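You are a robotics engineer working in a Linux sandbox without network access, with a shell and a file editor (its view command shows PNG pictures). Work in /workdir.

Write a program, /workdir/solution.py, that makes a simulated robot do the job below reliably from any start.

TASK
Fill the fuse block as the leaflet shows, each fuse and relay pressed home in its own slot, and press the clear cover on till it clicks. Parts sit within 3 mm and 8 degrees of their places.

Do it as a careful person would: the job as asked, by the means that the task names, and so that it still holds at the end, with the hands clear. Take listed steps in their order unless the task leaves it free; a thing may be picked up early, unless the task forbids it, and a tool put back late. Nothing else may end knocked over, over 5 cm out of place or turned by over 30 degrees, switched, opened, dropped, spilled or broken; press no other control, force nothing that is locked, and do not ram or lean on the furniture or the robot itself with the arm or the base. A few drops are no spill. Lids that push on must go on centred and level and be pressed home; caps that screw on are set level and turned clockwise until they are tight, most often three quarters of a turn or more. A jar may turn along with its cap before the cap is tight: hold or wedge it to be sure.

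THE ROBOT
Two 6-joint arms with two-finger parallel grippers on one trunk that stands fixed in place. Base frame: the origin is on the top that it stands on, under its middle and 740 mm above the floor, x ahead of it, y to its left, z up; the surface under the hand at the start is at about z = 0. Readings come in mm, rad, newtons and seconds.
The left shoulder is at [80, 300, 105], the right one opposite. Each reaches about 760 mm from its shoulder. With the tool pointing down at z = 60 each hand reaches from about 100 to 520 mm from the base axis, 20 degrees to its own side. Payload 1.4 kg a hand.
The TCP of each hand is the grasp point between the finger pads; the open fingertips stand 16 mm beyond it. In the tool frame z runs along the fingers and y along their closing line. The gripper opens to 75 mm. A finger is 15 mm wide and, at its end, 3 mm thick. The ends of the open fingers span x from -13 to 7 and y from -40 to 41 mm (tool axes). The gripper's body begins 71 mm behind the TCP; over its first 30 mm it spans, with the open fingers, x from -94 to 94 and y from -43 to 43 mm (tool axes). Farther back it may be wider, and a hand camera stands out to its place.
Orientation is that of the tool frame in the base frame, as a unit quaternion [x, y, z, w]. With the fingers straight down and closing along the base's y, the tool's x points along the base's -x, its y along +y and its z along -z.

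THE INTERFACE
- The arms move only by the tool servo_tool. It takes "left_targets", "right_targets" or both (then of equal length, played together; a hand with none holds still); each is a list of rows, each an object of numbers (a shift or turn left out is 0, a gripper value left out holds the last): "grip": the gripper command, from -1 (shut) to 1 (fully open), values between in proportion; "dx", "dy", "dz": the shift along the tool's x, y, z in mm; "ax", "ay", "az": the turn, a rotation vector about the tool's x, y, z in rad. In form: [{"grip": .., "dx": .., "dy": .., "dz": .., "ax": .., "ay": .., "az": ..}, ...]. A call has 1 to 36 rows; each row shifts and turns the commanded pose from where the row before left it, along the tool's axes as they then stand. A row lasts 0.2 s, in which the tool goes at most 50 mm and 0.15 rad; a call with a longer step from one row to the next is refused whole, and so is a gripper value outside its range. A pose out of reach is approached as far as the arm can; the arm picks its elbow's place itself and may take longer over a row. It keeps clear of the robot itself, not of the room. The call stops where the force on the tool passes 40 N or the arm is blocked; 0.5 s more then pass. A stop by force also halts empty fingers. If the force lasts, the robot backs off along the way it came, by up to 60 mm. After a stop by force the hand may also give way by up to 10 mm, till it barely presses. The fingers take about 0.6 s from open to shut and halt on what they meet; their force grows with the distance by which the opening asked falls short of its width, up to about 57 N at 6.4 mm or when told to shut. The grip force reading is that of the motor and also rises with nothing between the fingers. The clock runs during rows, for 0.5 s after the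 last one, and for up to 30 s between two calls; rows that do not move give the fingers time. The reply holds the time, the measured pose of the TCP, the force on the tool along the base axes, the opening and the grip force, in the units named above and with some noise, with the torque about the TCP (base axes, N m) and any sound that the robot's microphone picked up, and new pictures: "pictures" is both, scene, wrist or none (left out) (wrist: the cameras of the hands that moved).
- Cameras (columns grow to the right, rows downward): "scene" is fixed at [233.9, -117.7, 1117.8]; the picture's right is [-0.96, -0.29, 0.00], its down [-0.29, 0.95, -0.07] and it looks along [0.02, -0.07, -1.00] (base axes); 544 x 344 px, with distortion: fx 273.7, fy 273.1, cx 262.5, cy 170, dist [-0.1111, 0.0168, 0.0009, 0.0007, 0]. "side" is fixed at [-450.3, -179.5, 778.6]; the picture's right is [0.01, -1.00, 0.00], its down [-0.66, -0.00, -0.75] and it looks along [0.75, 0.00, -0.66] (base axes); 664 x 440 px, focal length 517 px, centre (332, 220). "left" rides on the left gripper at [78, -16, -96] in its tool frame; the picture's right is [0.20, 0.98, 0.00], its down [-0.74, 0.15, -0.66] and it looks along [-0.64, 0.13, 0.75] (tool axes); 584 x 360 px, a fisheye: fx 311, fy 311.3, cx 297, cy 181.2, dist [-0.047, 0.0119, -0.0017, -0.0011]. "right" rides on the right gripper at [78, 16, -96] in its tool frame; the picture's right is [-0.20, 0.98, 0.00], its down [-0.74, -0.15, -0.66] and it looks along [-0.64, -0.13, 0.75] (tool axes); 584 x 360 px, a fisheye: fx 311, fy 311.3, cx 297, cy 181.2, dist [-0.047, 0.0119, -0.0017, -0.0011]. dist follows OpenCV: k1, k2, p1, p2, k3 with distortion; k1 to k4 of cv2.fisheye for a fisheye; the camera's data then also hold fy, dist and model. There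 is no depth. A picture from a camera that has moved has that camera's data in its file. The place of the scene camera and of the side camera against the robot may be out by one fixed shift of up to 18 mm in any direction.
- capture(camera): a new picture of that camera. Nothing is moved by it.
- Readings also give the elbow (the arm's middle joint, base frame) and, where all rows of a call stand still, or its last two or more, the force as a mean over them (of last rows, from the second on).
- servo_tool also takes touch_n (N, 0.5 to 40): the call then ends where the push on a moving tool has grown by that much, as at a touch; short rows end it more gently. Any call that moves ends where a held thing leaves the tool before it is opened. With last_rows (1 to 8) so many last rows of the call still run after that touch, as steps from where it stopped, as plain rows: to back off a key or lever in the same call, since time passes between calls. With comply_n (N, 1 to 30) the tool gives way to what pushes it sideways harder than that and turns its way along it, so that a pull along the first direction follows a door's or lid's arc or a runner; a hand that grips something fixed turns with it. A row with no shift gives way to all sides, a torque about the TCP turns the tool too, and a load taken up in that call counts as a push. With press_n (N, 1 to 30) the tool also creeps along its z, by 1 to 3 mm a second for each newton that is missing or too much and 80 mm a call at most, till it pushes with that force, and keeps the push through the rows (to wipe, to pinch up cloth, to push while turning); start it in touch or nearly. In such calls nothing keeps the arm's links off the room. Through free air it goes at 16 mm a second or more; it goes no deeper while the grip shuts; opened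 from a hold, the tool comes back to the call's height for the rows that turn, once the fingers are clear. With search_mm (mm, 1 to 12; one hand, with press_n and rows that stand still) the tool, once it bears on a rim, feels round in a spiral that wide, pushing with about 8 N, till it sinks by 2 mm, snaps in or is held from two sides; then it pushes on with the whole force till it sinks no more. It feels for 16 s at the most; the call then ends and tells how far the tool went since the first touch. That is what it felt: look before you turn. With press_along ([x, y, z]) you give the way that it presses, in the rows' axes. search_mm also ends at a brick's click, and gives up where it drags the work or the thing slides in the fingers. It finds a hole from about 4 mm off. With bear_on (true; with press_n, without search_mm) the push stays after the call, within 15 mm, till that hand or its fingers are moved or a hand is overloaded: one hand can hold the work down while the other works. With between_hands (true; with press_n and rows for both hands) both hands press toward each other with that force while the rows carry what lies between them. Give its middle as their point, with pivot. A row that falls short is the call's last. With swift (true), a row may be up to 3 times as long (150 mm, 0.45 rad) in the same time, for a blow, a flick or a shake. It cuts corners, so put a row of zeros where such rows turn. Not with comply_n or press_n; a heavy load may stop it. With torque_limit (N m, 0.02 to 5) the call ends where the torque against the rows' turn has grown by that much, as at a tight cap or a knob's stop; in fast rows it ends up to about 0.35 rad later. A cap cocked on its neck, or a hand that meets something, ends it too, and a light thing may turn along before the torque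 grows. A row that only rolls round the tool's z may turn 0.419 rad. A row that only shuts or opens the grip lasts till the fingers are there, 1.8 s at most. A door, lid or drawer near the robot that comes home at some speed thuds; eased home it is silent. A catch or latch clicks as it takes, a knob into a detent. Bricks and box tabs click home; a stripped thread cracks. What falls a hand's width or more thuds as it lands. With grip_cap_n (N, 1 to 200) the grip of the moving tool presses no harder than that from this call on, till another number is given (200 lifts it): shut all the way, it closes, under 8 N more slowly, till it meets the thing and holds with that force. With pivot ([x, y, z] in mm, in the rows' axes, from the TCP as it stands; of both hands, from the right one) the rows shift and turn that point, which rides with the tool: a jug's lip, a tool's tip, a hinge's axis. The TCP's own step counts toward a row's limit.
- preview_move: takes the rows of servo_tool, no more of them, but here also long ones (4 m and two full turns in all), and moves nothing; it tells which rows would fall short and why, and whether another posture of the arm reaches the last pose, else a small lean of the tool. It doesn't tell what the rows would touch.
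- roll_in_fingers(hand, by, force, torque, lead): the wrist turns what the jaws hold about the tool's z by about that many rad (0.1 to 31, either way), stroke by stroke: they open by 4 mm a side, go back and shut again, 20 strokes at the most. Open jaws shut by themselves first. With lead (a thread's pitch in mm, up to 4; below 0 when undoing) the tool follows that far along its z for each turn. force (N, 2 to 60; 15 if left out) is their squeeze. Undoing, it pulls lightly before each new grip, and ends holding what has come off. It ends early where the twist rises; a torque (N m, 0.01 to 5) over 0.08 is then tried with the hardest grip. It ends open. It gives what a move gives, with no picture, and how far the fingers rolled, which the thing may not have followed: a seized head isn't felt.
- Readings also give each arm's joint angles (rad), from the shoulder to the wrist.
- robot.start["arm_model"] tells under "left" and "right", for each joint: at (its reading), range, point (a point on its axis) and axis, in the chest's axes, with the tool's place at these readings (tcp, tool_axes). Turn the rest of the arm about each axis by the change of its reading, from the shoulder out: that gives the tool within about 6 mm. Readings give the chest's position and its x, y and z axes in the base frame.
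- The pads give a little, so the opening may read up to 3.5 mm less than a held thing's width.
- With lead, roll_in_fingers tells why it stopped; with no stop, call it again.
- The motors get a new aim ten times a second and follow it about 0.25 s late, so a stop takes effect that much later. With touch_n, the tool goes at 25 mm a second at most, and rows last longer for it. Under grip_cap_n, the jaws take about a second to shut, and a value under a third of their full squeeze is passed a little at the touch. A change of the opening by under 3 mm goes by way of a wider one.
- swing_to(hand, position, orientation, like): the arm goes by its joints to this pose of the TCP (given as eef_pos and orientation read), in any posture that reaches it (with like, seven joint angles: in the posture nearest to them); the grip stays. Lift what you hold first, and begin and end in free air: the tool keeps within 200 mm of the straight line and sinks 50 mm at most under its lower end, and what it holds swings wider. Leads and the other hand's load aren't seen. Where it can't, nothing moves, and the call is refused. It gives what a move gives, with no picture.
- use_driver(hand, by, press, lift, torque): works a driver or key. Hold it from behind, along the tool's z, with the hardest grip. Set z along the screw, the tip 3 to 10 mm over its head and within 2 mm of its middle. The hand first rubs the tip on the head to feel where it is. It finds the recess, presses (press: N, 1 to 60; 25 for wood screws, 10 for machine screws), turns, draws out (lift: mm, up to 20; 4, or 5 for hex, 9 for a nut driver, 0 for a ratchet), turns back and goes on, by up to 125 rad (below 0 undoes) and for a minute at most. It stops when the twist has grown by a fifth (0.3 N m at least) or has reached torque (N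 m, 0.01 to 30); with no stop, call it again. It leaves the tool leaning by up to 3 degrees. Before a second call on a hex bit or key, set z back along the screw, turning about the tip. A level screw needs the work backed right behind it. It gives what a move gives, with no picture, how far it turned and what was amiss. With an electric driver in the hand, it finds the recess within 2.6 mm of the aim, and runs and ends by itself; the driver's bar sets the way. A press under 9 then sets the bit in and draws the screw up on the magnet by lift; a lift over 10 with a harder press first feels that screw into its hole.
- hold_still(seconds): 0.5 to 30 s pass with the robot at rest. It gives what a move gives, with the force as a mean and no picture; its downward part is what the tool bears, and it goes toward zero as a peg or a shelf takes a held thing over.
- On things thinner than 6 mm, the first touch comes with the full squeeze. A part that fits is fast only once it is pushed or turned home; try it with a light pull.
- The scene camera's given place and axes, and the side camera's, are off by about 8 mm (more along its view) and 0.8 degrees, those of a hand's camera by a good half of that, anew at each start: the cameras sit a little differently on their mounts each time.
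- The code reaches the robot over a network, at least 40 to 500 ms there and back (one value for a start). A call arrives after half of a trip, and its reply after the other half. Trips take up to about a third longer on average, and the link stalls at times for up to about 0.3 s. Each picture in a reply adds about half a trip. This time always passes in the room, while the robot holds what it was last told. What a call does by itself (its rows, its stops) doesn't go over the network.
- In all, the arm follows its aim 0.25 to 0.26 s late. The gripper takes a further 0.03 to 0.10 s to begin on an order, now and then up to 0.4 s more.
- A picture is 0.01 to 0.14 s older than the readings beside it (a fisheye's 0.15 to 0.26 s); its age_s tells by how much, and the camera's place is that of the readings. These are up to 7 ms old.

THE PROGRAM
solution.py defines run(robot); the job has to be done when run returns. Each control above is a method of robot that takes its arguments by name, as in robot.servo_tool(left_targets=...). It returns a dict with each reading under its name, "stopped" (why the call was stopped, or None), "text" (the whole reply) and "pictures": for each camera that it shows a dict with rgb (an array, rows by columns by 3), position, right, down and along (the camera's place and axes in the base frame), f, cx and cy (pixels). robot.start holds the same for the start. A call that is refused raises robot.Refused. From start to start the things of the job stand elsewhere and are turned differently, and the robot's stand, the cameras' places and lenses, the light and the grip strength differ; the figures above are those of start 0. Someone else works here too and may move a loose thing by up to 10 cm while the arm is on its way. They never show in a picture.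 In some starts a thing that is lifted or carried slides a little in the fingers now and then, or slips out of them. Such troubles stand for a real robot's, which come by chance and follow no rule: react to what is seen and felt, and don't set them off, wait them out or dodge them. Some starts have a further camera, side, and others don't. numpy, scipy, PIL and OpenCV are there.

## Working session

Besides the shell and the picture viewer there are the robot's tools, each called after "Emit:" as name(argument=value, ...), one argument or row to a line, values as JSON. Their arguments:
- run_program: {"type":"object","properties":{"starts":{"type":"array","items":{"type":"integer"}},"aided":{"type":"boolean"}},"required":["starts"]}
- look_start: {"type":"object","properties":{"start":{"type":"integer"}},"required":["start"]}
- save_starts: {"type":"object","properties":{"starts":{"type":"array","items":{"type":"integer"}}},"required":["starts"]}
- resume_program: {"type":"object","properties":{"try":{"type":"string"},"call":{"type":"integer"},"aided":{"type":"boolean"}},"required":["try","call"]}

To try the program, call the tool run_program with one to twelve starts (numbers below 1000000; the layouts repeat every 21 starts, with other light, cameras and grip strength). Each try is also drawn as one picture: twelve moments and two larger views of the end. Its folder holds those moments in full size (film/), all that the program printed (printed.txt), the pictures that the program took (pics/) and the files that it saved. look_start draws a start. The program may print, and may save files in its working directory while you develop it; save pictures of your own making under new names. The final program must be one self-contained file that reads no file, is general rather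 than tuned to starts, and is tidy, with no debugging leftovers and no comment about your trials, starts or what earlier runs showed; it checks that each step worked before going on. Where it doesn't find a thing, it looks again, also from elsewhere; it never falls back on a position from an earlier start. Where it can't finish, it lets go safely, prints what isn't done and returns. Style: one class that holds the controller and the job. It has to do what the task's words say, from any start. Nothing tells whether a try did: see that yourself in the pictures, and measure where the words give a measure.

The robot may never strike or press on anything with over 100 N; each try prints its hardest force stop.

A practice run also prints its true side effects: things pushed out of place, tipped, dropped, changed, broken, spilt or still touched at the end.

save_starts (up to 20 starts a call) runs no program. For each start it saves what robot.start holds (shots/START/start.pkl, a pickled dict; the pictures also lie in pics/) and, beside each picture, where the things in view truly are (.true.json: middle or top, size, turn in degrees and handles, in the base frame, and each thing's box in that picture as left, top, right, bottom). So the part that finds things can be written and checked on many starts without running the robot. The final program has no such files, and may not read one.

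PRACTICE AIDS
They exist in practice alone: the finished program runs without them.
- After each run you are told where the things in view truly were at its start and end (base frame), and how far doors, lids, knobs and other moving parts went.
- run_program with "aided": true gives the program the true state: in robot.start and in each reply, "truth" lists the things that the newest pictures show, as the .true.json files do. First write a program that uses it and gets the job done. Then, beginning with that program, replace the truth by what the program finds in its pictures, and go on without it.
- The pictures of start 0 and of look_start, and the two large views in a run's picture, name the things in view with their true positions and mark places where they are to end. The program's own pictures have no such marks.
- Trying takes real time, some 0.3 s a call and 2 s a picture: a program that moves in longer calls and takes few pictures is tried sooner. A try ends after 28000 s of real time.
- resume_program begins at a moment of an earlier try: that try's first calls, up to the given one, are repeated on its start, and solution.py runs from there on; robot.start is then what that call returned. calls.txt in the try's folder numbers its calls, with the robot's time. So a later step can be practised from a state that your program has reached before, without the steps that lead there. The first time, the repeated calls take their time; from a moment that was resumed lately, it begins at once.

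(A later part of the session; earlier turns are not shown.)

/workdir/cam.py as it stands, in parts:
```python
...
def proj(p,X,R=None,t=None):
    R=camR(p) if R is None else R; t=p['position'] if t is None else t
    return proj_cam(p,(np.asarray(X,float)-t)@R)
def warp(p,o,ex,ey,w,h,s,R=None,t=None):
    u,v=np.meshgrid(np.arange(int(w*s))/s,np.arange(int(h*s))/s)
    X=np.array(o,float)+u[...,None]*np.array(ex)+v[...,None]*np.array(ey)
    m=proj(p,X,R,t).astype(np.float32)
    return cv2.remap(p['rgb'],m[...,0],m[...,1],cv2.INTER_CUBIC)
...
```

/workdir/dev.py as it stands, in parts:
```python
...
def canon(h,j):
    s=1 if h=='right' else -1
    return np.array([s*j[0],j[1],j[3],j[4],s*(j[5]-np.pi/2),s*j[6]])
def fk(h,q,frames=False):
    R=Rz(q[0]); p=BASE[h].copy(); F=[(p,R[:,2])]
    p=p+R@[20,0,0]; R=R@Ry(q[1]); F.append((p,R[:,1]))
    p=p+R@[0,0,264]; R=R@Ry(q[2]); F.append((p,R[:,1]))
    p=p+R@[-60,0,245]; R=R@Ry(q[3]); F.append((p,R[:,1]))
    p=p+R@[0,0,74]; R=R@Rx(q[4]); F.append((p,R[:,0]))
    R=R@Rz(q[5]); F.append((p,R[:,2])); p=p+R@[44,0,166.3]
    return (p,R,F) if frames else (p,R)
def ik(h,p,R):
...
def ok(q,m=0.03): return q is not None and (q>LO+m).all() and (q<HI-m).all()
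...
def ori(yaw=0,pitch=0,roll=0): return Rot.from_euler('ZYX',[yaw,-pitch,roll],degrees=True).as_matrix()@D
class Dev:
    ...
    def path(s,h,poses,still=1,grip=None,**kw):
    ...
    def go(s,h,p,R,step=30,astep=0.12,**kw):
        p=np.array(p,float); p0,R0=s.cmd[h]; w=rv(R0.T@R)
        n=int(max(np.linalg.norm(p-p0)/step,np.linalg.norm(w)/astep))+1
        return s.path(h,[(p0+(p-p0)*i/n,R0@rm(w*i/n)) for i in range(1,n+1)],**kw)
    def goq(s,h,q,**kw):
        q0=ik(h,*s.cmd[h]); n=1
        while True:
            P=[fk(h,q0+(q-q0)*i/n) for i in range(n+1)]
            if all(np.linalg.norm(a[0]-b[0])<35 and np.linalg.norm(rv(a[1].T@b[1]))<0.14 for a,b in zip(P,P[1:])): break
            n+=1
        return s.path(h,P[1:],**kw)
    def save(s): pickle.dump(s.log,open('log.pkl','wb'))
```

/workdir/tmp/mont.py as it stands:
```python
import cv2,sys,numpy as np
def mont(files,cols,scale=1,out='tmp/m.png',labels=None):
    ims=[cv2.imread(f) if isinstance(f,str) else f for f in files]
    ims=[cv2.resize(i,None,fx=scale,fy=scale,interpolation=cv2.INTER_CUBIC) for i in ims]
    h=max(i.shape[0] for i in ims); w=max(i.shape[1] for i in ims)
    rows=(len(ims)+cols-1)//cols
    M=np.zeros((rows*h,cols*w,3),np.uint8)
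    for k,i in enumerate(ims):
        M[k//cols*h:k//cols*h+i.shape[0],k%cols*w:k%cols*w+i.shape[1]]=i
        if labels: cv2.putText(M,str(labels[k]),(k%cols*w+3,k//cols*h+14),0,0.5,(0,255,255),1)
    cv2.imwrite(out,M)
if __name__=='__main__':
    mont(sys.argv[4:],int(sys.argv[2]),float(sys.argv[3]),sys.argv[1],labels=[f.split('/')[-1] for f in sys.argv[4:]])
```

```bash
cd /workdir; R=$(ls -d runs/* | tail -1); cat $R/out.txt | cut -c1-220; python3 tmp/mont.py tmp/m.png 3 1 $(ls $R/pics/*left.png | tail -9)
```

```text
0 2.7 [0. 0. 0. 0. 0. 0.] [-0.09  0.36 -0.28  0.01 -0.39 -0.32] [-0.09  0.36 -0.28  0.01 -0.39 -0.32] [2.7, -0.2, 1.6]
0 3.5 [ 0.  0.  0. -0. -0.  0.] [-0.09  0.36 -0.28  0.01 -0.39 -0.32] [-0.09  0.36 -0.28  0.01 -0.39 -0.32] [1.4, 0.0, 0.7]
0.6 4.3 [ 0.6  0.6  0.6 -0.6  0.6  0.6] [ 0.48  0.47  0.23 -0.28  0.3   0.71] [-0.12 -0.13 -0.37  0.32 -0.3   0.11] [0.8, -0.3, 0.4]
0.2 5.2 [ 0.8  0.8  0.8 -0.8  0.8  0.8] [ 0.6   0.47  0.75 -0.68  0.41  0.71] [-0.2  -0.33 -0.05  0.12 -0.39 -0.09] [0.5, -0.4, 0.2]
0.2 6.0 [ 1.  1.  1. -1.  1.  1.] [ 0.71  1.04  0.8  -0.85  0.7   0.83] [-0.29  0.04 -0.2   0.15 -0.3  -0.17] [-3.2, -1.9, -1.9]
0.2 6.9 [ 1.2  1.2  1.2 -1.2  1.2  1.2] [ 0.88  1.16  0.92 -1.08  0.93  0.88] [-0.32 -0.04 -0.28  0.12 -0.27 -0.32] [0.0, -0.3, 1.7]
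0.1 7.7 [ 1.3  1.3  1.3 -1.3  1.3  1.3] [ 0.88  1.16  1.15 -1.25  0.93  0.88] [-0.42 -0.14 -0.15  0.05 -0.37 -0.42] [-0.5, 0.0, 1.4]
0.1 8.6 [ 1.4  1.4  1.4 -1.4  1.4  1.4] [ 1.23  1.16  1.32 -1.48  1.1   1.11] [-0.17 -0.24 -0.08 -0.08 -0.3  -0.29] [0.1, -1.0, 1.6]
0 9.4 [ 1.4  1.4  1.4 -1.4  1.4  1.4] [ 1.23  1.16  1.32 -1.48  1.1   1.11] [-0.17 -0.24 -0.08 -0.08 -0.3  -0.29] [0.0, 0.5, 0.7]
0 10.3 [ 1.4  1.4  1.4 -1.4  1.4  1.4] [ 1.23  1.16  1.32 -1.48  1.1   1.11] [-0.17 -0.24 -0.08 -0.08 -0.3  -0.29] [0.3, -0.2, 1.0]
-0.2 11.1 [ 1.2  1.2  1.2 -1.2  1.2  1.2] [ 1.11  1.16  1.21 -1.25  1.1   1.  ] [-0.09 -0.04  0.01 -0.05 -0.1  -0.2 ] [-0.7, -1.2, -3.0]
-0.2 11.9 [ 1.  1.  1. -1.  1.  1.] [ 1.11  1.16  1.32 -1.37  1.1   1.  ] [ 0.11  0.16  0.32 -0.37  0.1  -0.  ] [-2.0, -0.4, -1.1]
-0.2 12.8 [ 0.8  0.8  0.8 -0.8  0.8  0.8] [ 0.83  1.16  1.15 -1.2   0.81  0.83] [ 0.03  0.36  0.35 -0.4   0.01  0.03] [-0.5, 0.3, -1.3]
-0.2 13.6 [ 0.6  0.6  0.6 -0.6  0.6  0.6] [ 0.83  1.16  0.52 -0.68  0.81  0.83] [ 0.23  0.56 -0.08 -0.08  0.21  0.23] [-2.5, 0.0, -2.9]
-0.2 14.4 [ 0.4  0.4  0.4 -0.4  0.4  0.4] [ 0.71  0.53  0.52 -0.79  0.81  0.71] [ 0.31  0.13  0.12 -0.39  0.41  0.31] [1.6, 0.5, 1.2]
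-0.2 15.4 [ 0.2  0.2  0.2 -0.2  0.2  0.2] [ 0.6   0.47  0.52 -0.45  0.58  0.6 ] [ 0.4   0.27  0.32 -0.25  0.38  0.4 ] [-1.7, 0.7, -2.2]
-0.2 16.3 [ 0. -0.  0. -0. -0.  0.] [ 0.48  0.47  0.4  -0.28  0.58  0.48] [ 0.48  0.47  0.4  -0.28  0.58  0.48] [-0.6, 0.4, -1.7]
0 17.1 [ 0. -0.  0. -0. -0.  0.] [ 0.48  0.47  0.4  -0.16  0.58  0.48] [ 0.48  0.47  0.4  -0.16  0.58  0.48] [-0.5, 0.6, -1.4]
0 18.0 [ 0. -0.  0. -0. -0.  0.] [ 0.48  0.47  0.4  -0.16  0.58  0.48] [ 0.48  0.47  0.4  -0.16  0.58  0.48] [0.8, 0.6, -1.9]
1.0 18.8 [ 1.  1.  1. -1.  1.  1.] [ 0.88  0.47  0.92 -0.97  0.93  0.88] [-0.12 -0.53 -0.08  0.03 -0.07 -0.12] [1.1, -1.3, 1.2]
0 19.7 [ 1.  1.  1. -1.  1.  1.] [ 0.88  0.47  0.92 -0.85  0.93  0.88] [-0.12 -0.53 -0.08  0.15 -0.07 -0.12] [0.4, -1.2, 0.9]
-1.0 20.5 [ 0. -0.  0. -0. -0.  0.] [ 0.2   0.47  0.35 -0.05  0.13  0.31] [ 0.2   0.47  0.35 -0.05  0.13  0.31] [0.1, 0.6, -2.2]
0.7 21.4 [ 0.7  0.7  0.7 -0.7  0.7  0.7] [ 0.48  0.47  0.75 -0.68  0.53  0.6 ] [-0.22 -0.23  0.05  0.02 -0.17 -0.1 ] [1.0, -1.2, 2.0]
-0.6 22.2 [ 0.1  0.1  0.1 -0.1  0.1  0.1] [ 0.2   0.36  0.63 -0.16  0.13  0.31] [ 0.1   0.26  0.53 -0.06  0.03  0.21] [1.9, 1.0, -1.3]
0.5 23.1 [ 0.6  0.6  0.6 -0.6  0.6  0.6] [ 0.48  0.47  0.63 -0.56  0.58  0.71] [-0.12 -0.13  0.03  0.04 -0.02  0.11] [-0.1, 0.2, 1.0]
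-0.4 23.9 [ 0.2  0.2  0.2 -0.2  0.2  0.2] [ 0.2   0.36  0.52 -0.39  0.18  0.08] [-0.    0.16  0.32 -0.19 -0.02 -0.12] [0.1, 0.5, -0.9]
0.3 24.8 [ 0.5  0.5  0.5 -0.5  0.5  0.5] [ 0.31  0.47  0.63 -0.45  0.18  0.2 ] [-0.19 -0.03  0.13  0.05 -0.32 -0.3 ] [-1.2, -0.5, -1.0]
-0.2 25.6 [ 0.3  0.3  0.3 -0.3  0.3  0.3] [ 0.31  0.47  0.4  -0.28  0.18  0.2 ] [ 0.01  0.17  0.1   0.02 -0.12 -0.1 ] [-1.4, -0.3, -1.0]
0.1 26.6 [ 0.4  0.4  0.4 -0.4  0.4  0.4] [ 0.43  0.47  0.4  -0.39  0.18  0.2 ] [ 0.03  0.07  0.    0.01 -0.22 -0.2 ] [-1.5, -1.4, -0.2]
(np.float64(0.131848297366327), array([-0.15, -0.65,  2.22,  0.85,  1.12,  1.  ]), array([245.82, 137.85, 225.26]), array([ 0.22, -0.98,  0.01]))
dict_keys(['stopped', 'text', 'taken', 'truth', 'pictures']) taken
```

View /workdir/tmp/m.png

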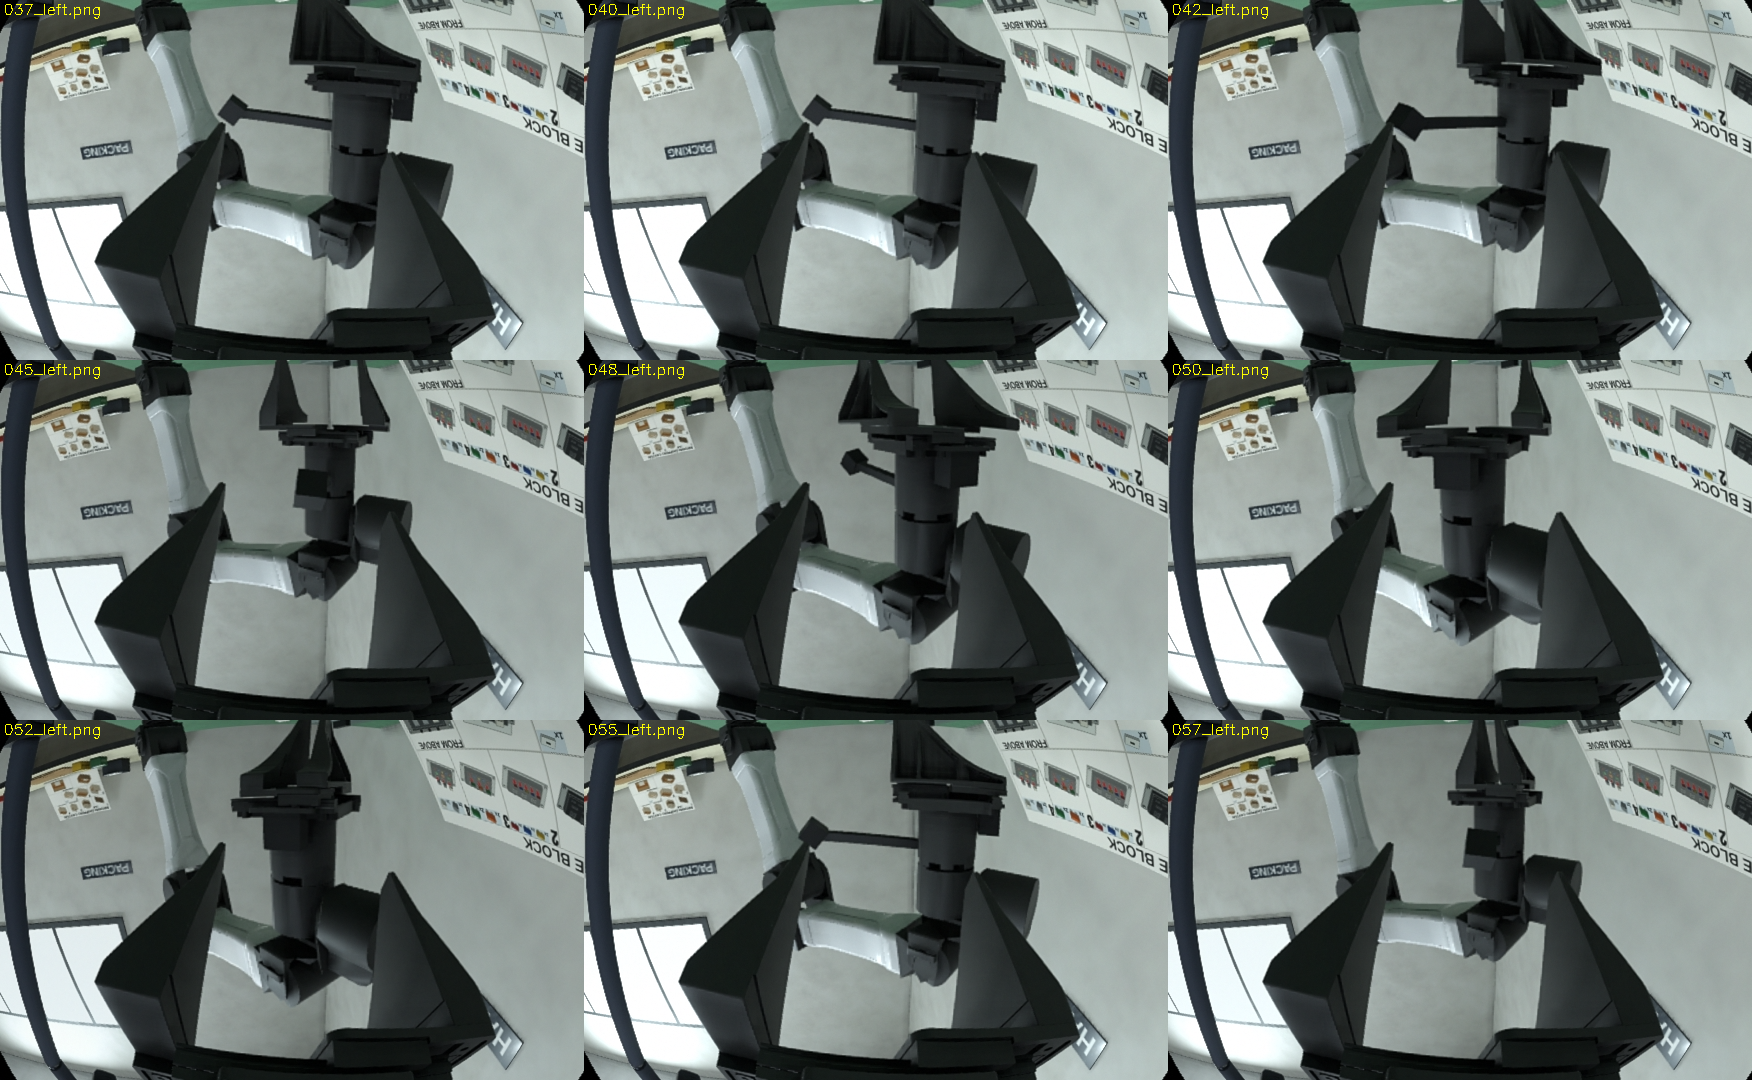

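```bash
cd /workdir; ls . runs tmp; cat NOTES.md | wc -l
```

```text
.:
NOTES.md
__pycache__
cam.py
dev.py
pics
runs
shots
solution.py
start0
tmp

runs:
002_start1
004_start1
005_start1
005_start3
006_start1

tmp:
ba.pkl
ba.py
kin.py
leaf.py
list.py
m.png
m2.png
mont.py
rect.py
10
```

```bash
cd /workdir; cat > solution.py <<'E'
import sys; sys.path.insert(0,'/workdir')
from dev import *
def run(robot):
    d=Dev(robot); h='right'; out=open('out.txt','w')
    d.go(h,[300,-200,140],ori(0,0))
    d.go(h,[290,-40,140],ori(30,0))
    cam=np.array([78,-16,-96.]); along=np.array([-0.64,0.13,0.75])
    best=None
    rng=np.random.default_rng(0); T=np.array([290,-40,165.])
    for i in range(20000):
        R=ori(rng.uniform(-180,180),rng.uniform(-60,80),rng.uniform(-70,70))
        v=R@(along+[0.05,0,0.05]); v/=np.linalg.norm(v); p=T-v*260-R@cam
        q=ik('left',p,R)
        if ok(q,0.1) and p[2]>120 and p[0]<380:
            c=np.linalg.norm(v-[0.2,-1,0])+0.1*abs(q[5])
            if best is None or c<best[0]: best=(c,q,p,v)
    d.goq('left',best[1],pictures='wrist',still=2)
    for yaw,g in((11,1),(-79,1),(-79,0),(101,-0.7),(101,-1),(11,-1)):
        d.go(h,[290,-40,140],ori(yaw,0),grip=g,still=3)
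        r=robot.capture(camera='left'); d.log.append(dict(kind='cap',reply=r,state=d.r))
    d.save()
E
cat > tmp/grip.py <<'E'
import sys; sys.path[:0]=['/workdir','/workdir/tmp']
from mont import mont
from cam import *; from dev import *
L=[l for l in pickle.load(open(sys.argv[1]+'/log.pkl','rb')) if l['kind']=='cap']
ims=[]
for l in L:
    p=l['reply']['pictures']['left']; s=l['state']; t,R=fk('right',canon('right',s['right_joint angles']))
    v=R.T@(t-p['position']); 
    if abs(v[1])>abs(v[0]): ex=R[:,0]; o=t-R[:,1]*np.sign(v[1])*s['right_width']/2
    else: ex=R[:,1]; o=t
    I=warp(p,o-ex*110-R[:,2]*150,ex,R[:,2],220,190,2.6)[:,:,::-1]
    I=(255*(I/255)**0.6).astype(np.uint8)
    for k in range(-100,101,20): cv2.line(I,(int((k+110)*2.6),0),(int((k+110)*2.6),600),(0,0,255) if k==0 else (0,160,160),1)
    for k in range(-140,41,20): cv2.line(I,(0,int((k+150)*2.6)),(600,int((k+150)*2.6)),(0,0,255) if k==0 else (0,160,160),1)
    ims.append(I)
mont(ims,3,1)
E
```

```text
(no output)
```

Emit:
run_program(
  starts=[1],
  aided=true,
)

```text
start 1: the program ran to its end; ended at 29 s after 15 calls; force stops 0; side effects: none; picture: runs/007_start1/film.png
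truly, at the start (base frame, mm): red small fuse middle [188.0, 159.0, 10.0], turned 19.0 degrees; blue small fuse middle [136.0, -272.0, 10.0], turned 159.0 degrees; yellow small fuse middle [341.0, 185.0, 10.0], turned 144.0 degrees; blue small fuse middle [155.0, -121.0, 10.0], turned 144.0 degrees; red small fuse middle [132.0, 28.0, 10.0], turned 9.0 degrees; green maxi fuse middle [104.0, -107.0, 5.0], turned 39.0 degrees; orange maxi fuse middle [377.0, 120.0, 5.0], turned 39.0 degrees; green maxi fuse middle [403.0, -4.0, 5.0], turned 134.0 degrees; white cube relay middle [310.0, -540.0, 19.0], turned 36.0 degrees; grey cube relay middle [381.0, -116.0, 19.0], turned -143.0 degrees; grey cube relay middle [373.0, -306.0, 19.0], turned 18.0 degrees; clear fuse cover middle [436.0, -454.0, 33.0], turned -104.0 degrees; relay holder middle [215.0, -440.0, 9.0], turned -90.0 degrees; fuse holder middle [255.0, 100.0, 9.0], turned -90.0 degrees; leaflet middle [565.0, -78.0, 133.0], turned -91.0 degrees
truly, at the end (base frame, mm): red small fuse middle [188.0, 159.0, 10.0], turned 19.0 degrees; blue small fuse middle [136.0, -272.0, 10.0], turned 159.0 degrees; yellow small fuse middle [341.0, 185.0, 10.0], turned 144.0 degrees; blue small fuse middle [155.0, -121.0, 10.0], turned 144.0 degrees; red small fuse middle [132.0, 28.0, 10.0], turned 9.0 degrees; green maxi fuse middle [104.0, -107.0, 5.0], turned 39.0 degrees; orange maxi fuse middle [377.0, 120.0, 5.0], turned 39.0 degrees; green maxi fuse middle [403.0, -4.0, 5.0], turned 134.0 degrees; white cube relay middle [310.0, -540.0, 19.0], turned 36.0 degrees; grey cube relay middle [381.0, -116.0, 19.0], turned -143.0 degrees; grey cube relay middle [373.0, -306.0, 19.0], turned 18.0 degrees; clear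 fuse cover middle [436.0, -454.0, 33.0], turned -104.0 degrees; fuse holder middle [255.0, 100.0, 9.0], turned -90.0 degrees; leaflet middle [565.0, -78.0, 133.0], turned -91.0 degrees; relay holder middle [215.0, -440.0, 9.0], turned -90.0 degrees
```

```bash
cd /workdir; R=$(ls -d runs/* | tail -1); python3 tmp/grip.py $R
```

```text
(no output)
```

View /workdir/tmp/m.png

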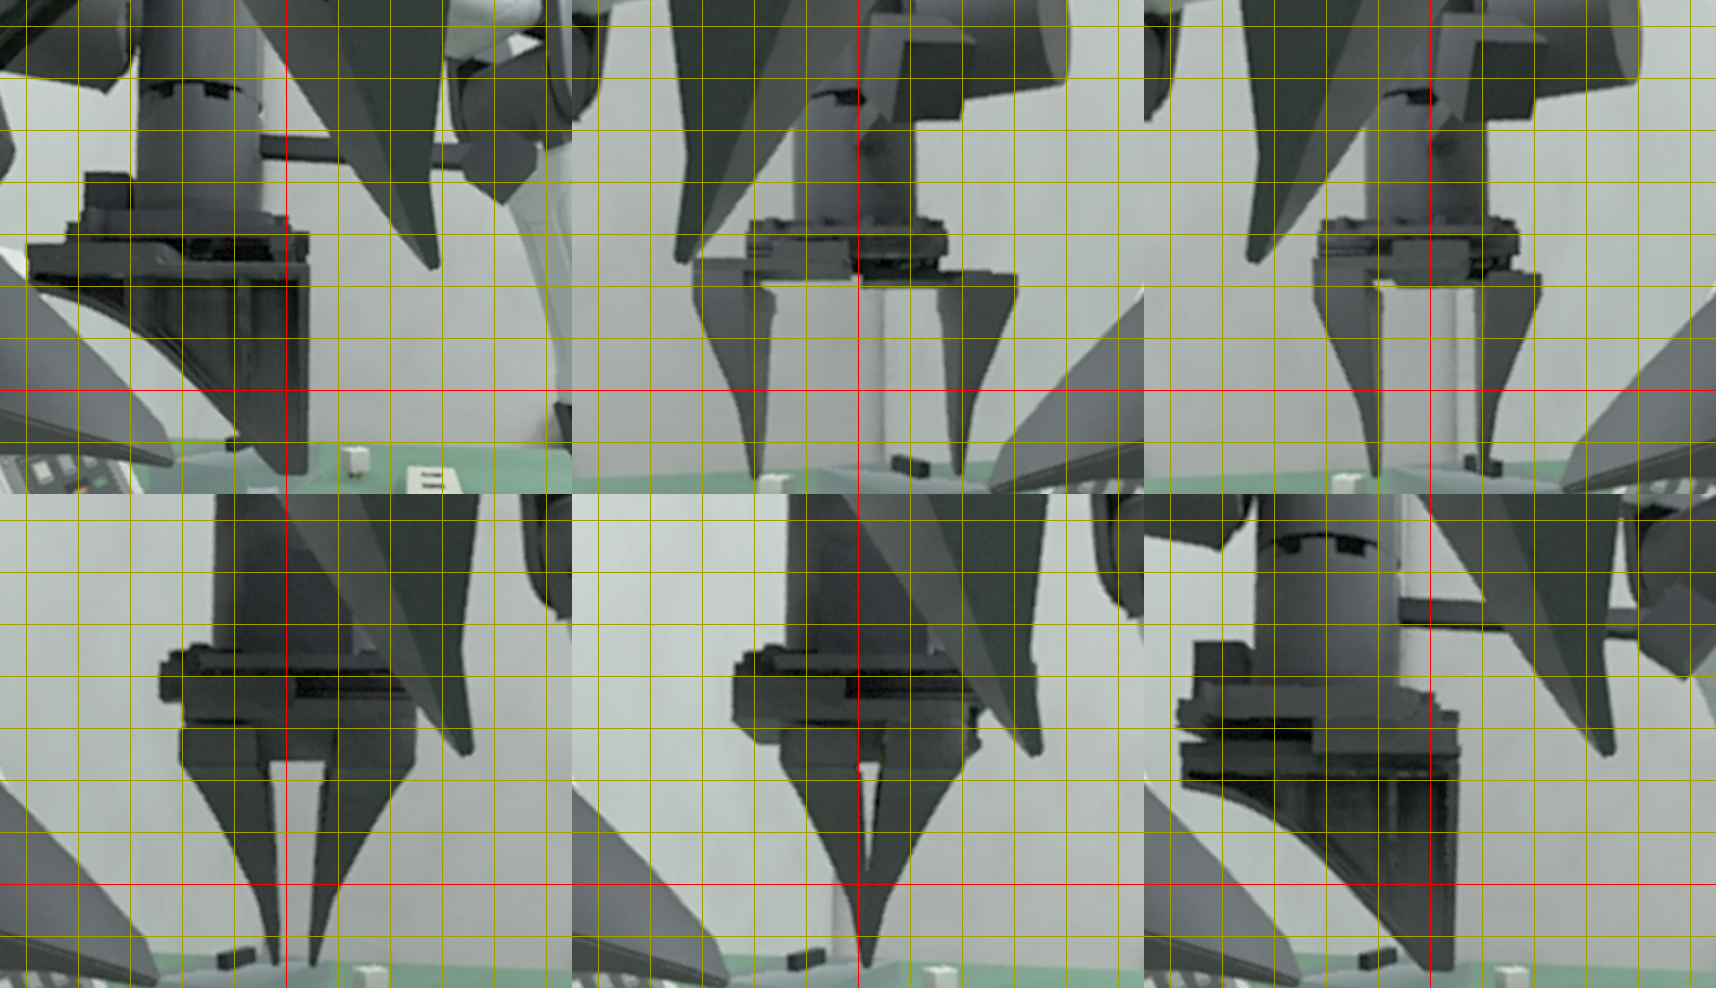

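```bash
cd /workdir
cat > tmp/face.py <<'E'
import sys; sys.path[:0]=['/workdir','/workdir/tmp']
from cam import *; from dev import *
from scipy.optimize import least_squares
from scipy.special import erf
V,T,C=pickle.load(open('tmp/ba.pkl','rb'))
S=3; W,H=240,170
u,v=np.meshgrid((np.arange(W*S)+.5)/S-W/2,H/2-(np.arange(H*S)+.5)/S)
P0=dict(th=0.024,x0=-2,y0=1,sc=1.027,ry=36,my=-9,sy=-40,sp=35,rw=32,mw=33,mh=13,sw=23,sh=9,md=8.25,ml=9,sd=4.65,sl=6,t=1.4,fr=1.1,rl=7,rx=8.4,ry1=8.5,ry2=-8,ry3=0,bw=22,bh=2.2,by=-14.4,g0=35,g1=90,g2=190,g3=10,g4=200,sig=0.45)
def model(P,u,v):
    c,s=np.cos(P['th']),np.sin(P['th']); x=(c*(u-P['x0'])+s*(v-P['y0']))*P['sc']; y=(-s*(u-P['x0'])+c*(v-P['y0']))*P['sc']
    k=1/(P['sig']*2**.5)
    def box(cx,cy,w,h): return .25*(erf((x-cx+w/2)*k)-erf((x-cx-w/2)*k))*(erf((y-cy+h/2)*k)-erf((y-cy-h/2)*k))
    I=P['g0']+0*x
    def slot(cx,cy,w,h): return (P['g2']-P['g1'])*box(cx,cy,w+2*P['fr'],h+2*P['fr'])+(P['g3']-P['g2'])*box(cx,cy,w,h)
    for cx in(-58,0,58):
        I=I+(P['g1']-P['g0'])*(box(cx,P['ry'],P['rw'],P['rw'])+box(cx,P['my'],P['mw'],P['mh']))
        I=I+(P['g4']-P['g1'])*box(cx,P['ry']+P['by'],P['bw'],P['bh'])
        I=I+slot(cx,P['ry']+P['ry1'],P['rl'],P['t'])+slot(cx,P['ry']+P['ry2'],P['t'],P['rl'])
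        for sg in(-1,1): I=I+slot(cx+sg*P['rx'],P['ry']+P['ry3'],P['t'],P['rl'])+slot(cx+sg*P['md'],P['my'],P['ml'],P['t'])
    for i in range(-2,3):
        cx=i*P['sp']; I=I+(P['g1']-P['g0'])*box(cx,P['sy'],P['sw'],P['sh'])
        for sg in(-1,1): I=I+slot(cx+sg*P['sd'],P['sy'],P['sl'],P['t'])
    return I,x,y
I,x,y=model(P0,u,v)
m=(abs(x)<85)&(((y>19.5)&(y<55))|((y>-16)&(y<0))|((y>-45)&(y<-33)))
free=[k for k in P0 if k not in('ry',)]
def f(z): 
    P=dict(P0); P.update(zip(free,z)); return model(P,u[m][::2],v[m][::2])[0]-T[m][::2]
z=[P0[k] for k in free]
r=least_squares(f,z,x_scale='jac',max_nfev=25)
P=dict(P0); P.update(zip(free,r.x)); print({k:round(float(a),3) for k,a in P.items()},r.fun.std())
I,x,y=model(P,u,v)
for name,sel,co in(('left',(abs(y)<40)&(abs(x+95)<5),x),('right',(abs(y)<40)&(abs(x-95)<5),x),('far',(abs(x-75)<10)&(abs(y-60)<5),y),('near',(abs(x)<70)&(abs(y+60)<5),y)):
    b=np.round(co[sel]*2)/2; print(name,[(float(k),int(T[sel][b==k].mean())) for k in np.unique(b)[3:-3]])
A=Rz(-P['th']); 
for w in V: w['R']=A@w['R']; w['t']=A@(w['t']-[P['x0'],P['y0'],0])*P['sc']
pickle.dump(V,open('tmp/views.pkl','wb'))
E
time python3 tmp/face.py
```

```text
{'th': 0.024, 'x0': -2.588, 'y0': 0.955, 'sc': 1.029, 'ry': 36.0, 'my': -8.856, 'sy': -39.875, 'sp': 34.983, 'rw': 31.965, 'mw': 33.26, 'mh': 13.312, 'sw': 23.449, 'sh': 9.671, 'md': 8.2, 'ml': 8.511, 'sd': 4.671, 'sl': 5.766, 't': 1.385, 'fr': 1.218, 'rl': 6.733, 'rx': 8.404, 'ry1': 8.589, 'ry2': -8.281, 'ry3': 0.093, 'bw': 22.21, 'bh': 2.238, 'by': -14.425, 'g0': 22.04, 'g1': 59.544, 'g2': 131.228, 'g3': 18.928, 'g4': 175.476, 'sig': 0.487} 5.684618424589548
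left [(-98.5, 50), (-98.0, 49), (-97.5, 48), (-97.0, 46), (-96.5, 43), (-96.0, 39), (-95.5, 37), (-95.0, 37), (-94.5, 35), (-94.0, 31), (-93.5, 28), (-93.0, 26), (-92.5, 25), (-92.0, 24), (-91.5, 24)]
right [(91.5, 20), (92.0, 20), (92.5, 21), (93.0, 22), (93.5, 25), (94.0, 29), (94.5, 33), (95.0, 37), (95.5, 42), (96.0, 46), (96.5, 47), (97.0, 46), (97.5, 46), (98.0, 49), (98.5, 52)]
far [(56.5, 19), (57.0, 19), (57.5, 19), (58.0, 19), (58.5, 20), (59.0, 22), (59.5, 27), (60.0, 34), (60.5, 42), (61.0, 44), (61.5, 47), (62.0, 48), (62.5, 52), (63.0, 52), (63.5, 53)]
near [(-63.5, 37), (-63.0, 36), (-62.5, 36), (-62.0, 35), (-61.5, 33), (-61.0, 31), (-60.5, 28), (-60.0, 27), (-59.5, 27), (-59.0, 29), (-58.5, 31), (-58.0, 32), (-57.5, 29), (-57.0, 27), (-56.5, 26)]
real	0m37.417s
user	0m39.385s
sys	0m0.429s
```

```bash
cd /workdir; cat > tmp/wire.py <<'E'
import sys; sys.path[:0]=['/workdir','/workdir/tmp']
from cam import *; from dev import *; from mont import mont
V=pickle.load(open('tmp/views.pkl','rb'))
def fm(p):
    m=np.ones(p['rgb'].shape[:2],np.uint8)
    for poly in([(205,135),(228,140),(245,300),(100,330),(115,260)],[(372,110),(400,110),(530,245),(490,360),(395,360)],[(100,295),(490,310),(490,360),(100,360)]): cv2.fillPoly(m,[np.array(poly)],0)
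    return m
def avg(G,n,sel=lambda w:True):
    A=0;N=1e-12
    for w in V:
        if not sel(w): continue
        m=proj(w['p'],G,w['R'],w['t']).astype(np.float32)
        I=cv2.remap(w['p']['rgb'],m[...,0],m[...,1],cv2.INTER_CUBIC).astype(np.float32); M=cv2.remap(fm(w['p']),m[...,0],m[...,1],cv2.INTER_NEAREST)
        d=w['t']-G; r=np.linalg.norm(d,axis=-1); wt=M*(np.clip(d@n/r,0,1)*(150/r)**2)**3
        A=A+I*wt[...,None]; N=N+wt[...,None]
    return (255*np.clip(A/N/200,0,1)**0.55).astype(np.uint8)[:,:,::-1].copy()
S=6
def plane(o,ex,ey,w,h):
    u,v=np.meshgrid(np.arange(w*S)/S,np.arange(h*S)/S); return np.array(o)+u[...,None]*np.array(ex)+v[...,None]*np.array(ey)
def grid(I):
    for k in range(0,I.shape[1],10*S): I[::4,k]=(0,255,255)
    for k in range(0,I.shape[0],10*S): I[k,::4]=(0,255,255)
    return I
ims=[grid(avg(plane([-130,y,10],[1,0,0],[0,0,-1],260,70),np.array([0,-1,0]))) for y in(-59,-63)]
top=grid(avg(plane([-130,-40,-41],[1,0,0],[0,-1,0],260,50),np.array([0,-0.3,1]),lambda w:w['t'][1]<-75))
sd=[grid(avg(plane([x,-90,10],[0,1,0],[0,0,-1],180,70)[:,:1560//2+300],np.array([np.sign(x),0,0]))) for x in(98,)]
M=np.vstack(ims+[top]+[np.pad(sd[0],((0,0),(0,1560-sd[0].shape[1]),(0,0)))])
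cv2.imwrite('tmp/m.png',M)
E
time python3 tmp/wire.py
```

```text
real	0m14.175s
user	0m14.050s
sys	0m1.717s
```

View /workdir/tmp/m.png

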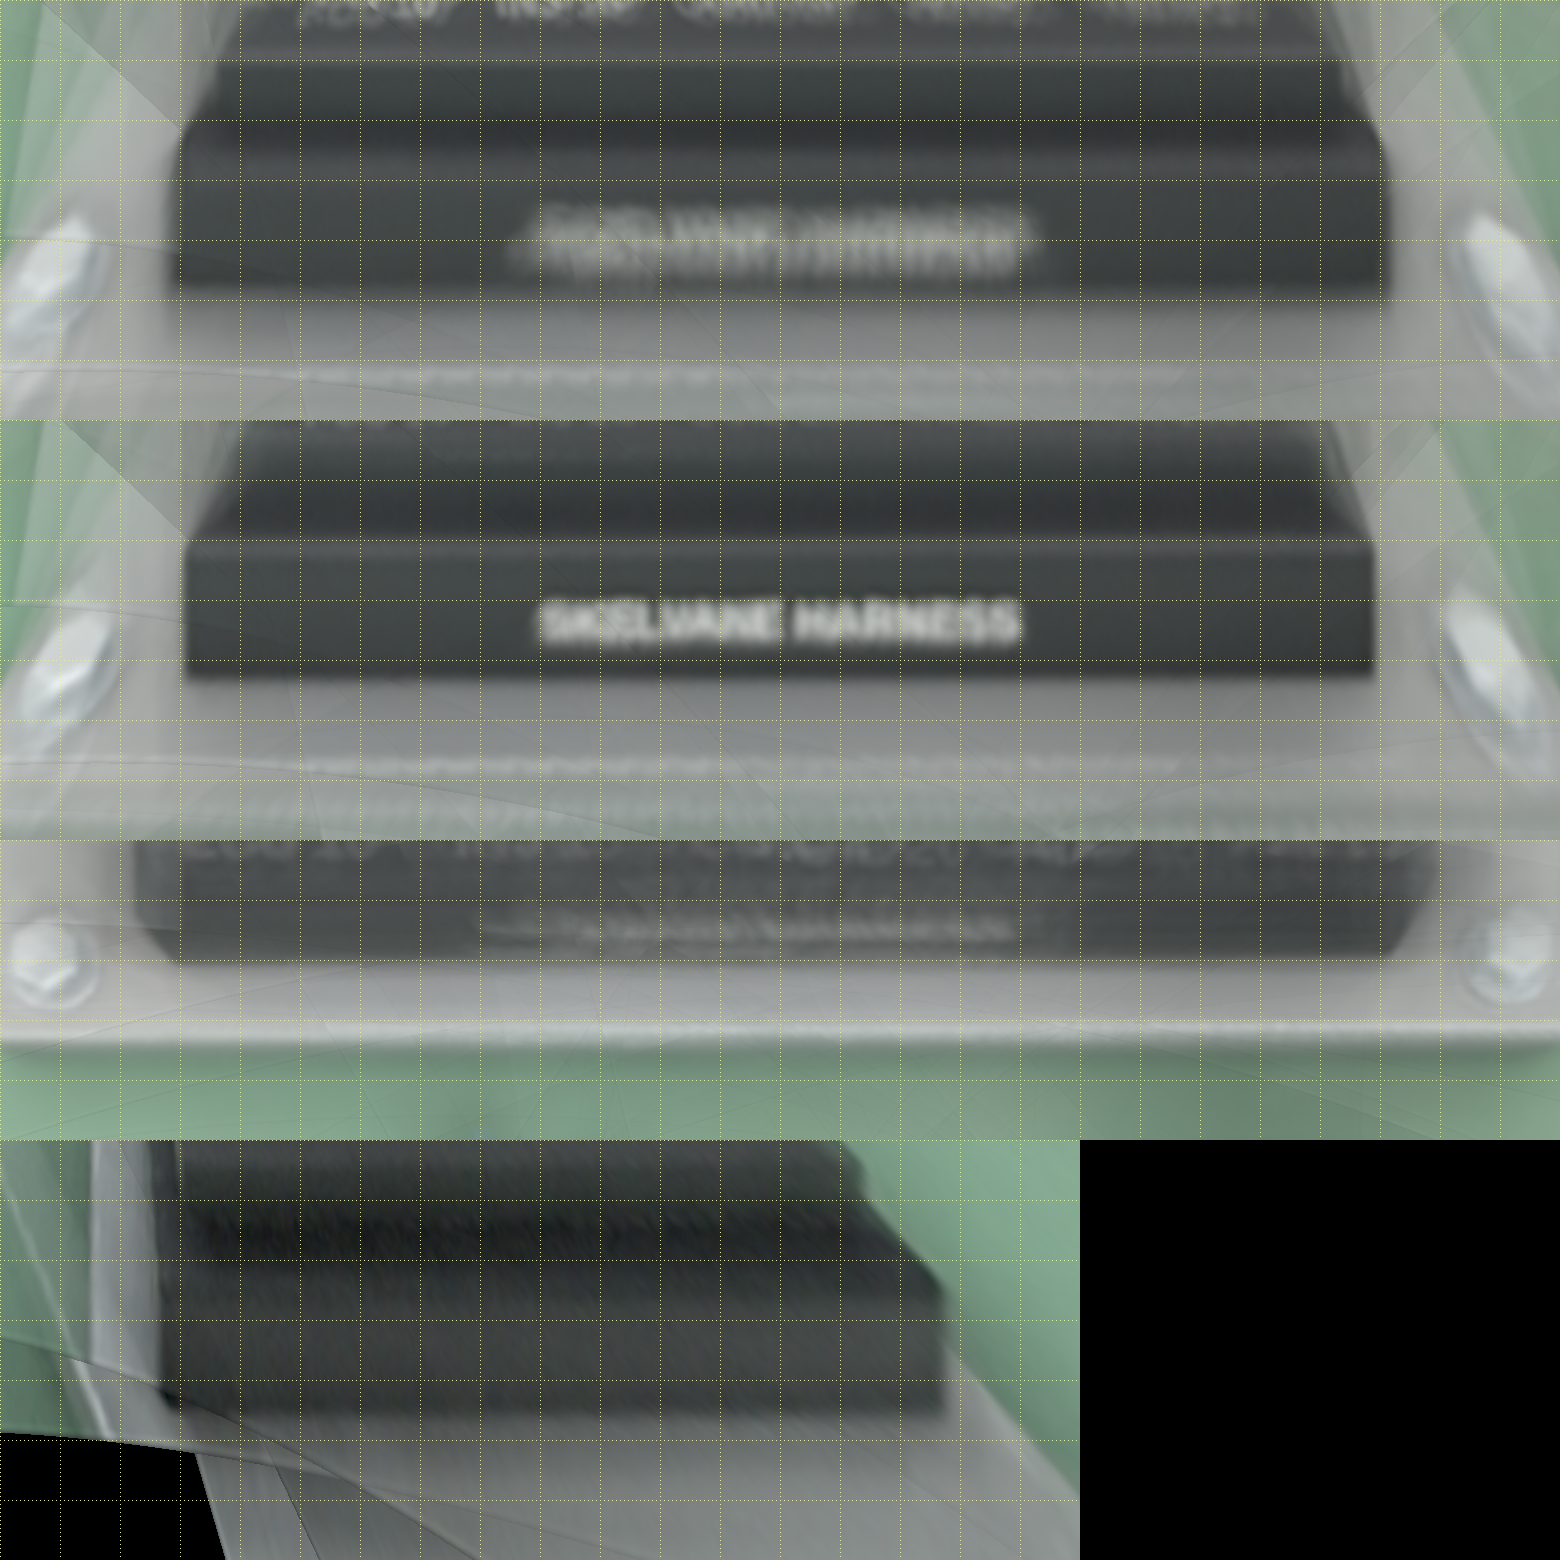

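```bash
cd /workdir; cat > tmp/hgt.py <<'E'
import sys; sys.path[:0]=['/workdir','/workdir/tmp']
exec(open('tmp/wire.py').read().split("ims=[")[0])
S=2
for run in('005_start1','005_start3'):
  for name,o,w,h in(('fuseholder',[-330,70,0],180,140),('bolt',[-140,-45,0],40,40),('plate_edge',[-60,-66,0],120,16)):
    out=[]
    for z in (np.arange(-34,-16,2.) if name=='fuseholder' else np.arange(-48,-26,2.)):
        I=avg(plane(np.array(o)+[0,0,z],[1,0,0],[0,-1,0],w,h),np.array([0,0,1]),lambda w:w['run']==run)[...,2].astype(float)
        g=np.hypot(*np.gradient(I)); out.append((float(z),round(float(np.sort(g.ravel())[-300:].mean()),1)))
    print(run,name,out)
E
python3 tmp/hgt.py
```

```text
005_start1 fuseholder [(-34.0, 24.9), (-32.0, 25.4), (-30.0, 26.8), (-28.0, 28.6), (-26.0, 31.6), (-24.0, 29.2), (-22.0, 26.0), (-20.0, 25.5), (-18.0, 25.8)]
005_start1 bolt [(-48.0, 10.2), (-46.0, 10.7), (-44.0, 11.1), (-42.0, 12.4), (-40.0, 13.6), (-38.0, 15.9), (-36.0, 19.4), (-34.0, 19.9), (-32.0, 16.1), (-30.0, 13.9), (-28.0, 13.8)]
005_start1 plate_edge [(-48.0, 8.3), (-46.0, 8.3), (-44.0, 9.8), (-42.0, 11.6), (-40.0, 13.0), (-38.0, 16.2), (-36.0, 25.4), (-34.0, 28.4), (-32.0, 18.5), (-30.0, 13.0), (-28.0, 11.1)]
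005_start3 fuseholder [(-34.0, 18.4), (-32.0, 19.6), (-30.0, 21.1), (-28.0, 22.9), (-26.0, 24.5), (-24.0, 25.1), (-22.0, 25.0), (-20.0, 24.8), (-18.0, 24.9)]
005_start3 bolt [(-48.0, 14.8), (-46.0, 15.1), (-44.0, 14.7), (-42.0, 15.4), (-40.0, 15.8), (-38.0, 17.3), (-36.0, 20.7), (-34.0, 20.7), (-32.0, 17.1), (-30.0, 15.7), (-28.0, 16.2)]
005_start3 plate_edge [(-48.0, 8.6), (-46.0, 9.4), (-44.0, 10.3), (-42.0, 11.4), (-40.0, 13.9), (-38.0, 17.1), (-36.0, 24.3), (-34.0, 25.4), (-32.0, 18.5), (-30.0, 14.1), (-28.0, 12.5)]
```

```bash
cd /workdir
cat > tmp/tip.py <<'E'
import sys; sys.path[:0]=['/workdir','/workdir/tmp']
from cam import *; from dev import *; from mont import mont
ims=[]
for run in('005_start1','005_start3'):
    L=pickle.load(open(f'runs/{run}/log.pkl','rb'))[-8:]
    for k in(0,3,5,6):
        I=L[k]['reply']['pictures']['right']['rgb'][:,:,::-1]
        I=(255*(I/255)**0.6).astype(np.uint8)
        if k==0: ims+=[I[125:205,180:260],I[105:185,360:440]]
        elif k==5: ims.append(I[115:195,258:338])
        elif k==6: ims.append(I[115:195,258:338])
mont(ims,4,5)
E
python3 tmp/tip.py
```

```text
(no output)
```

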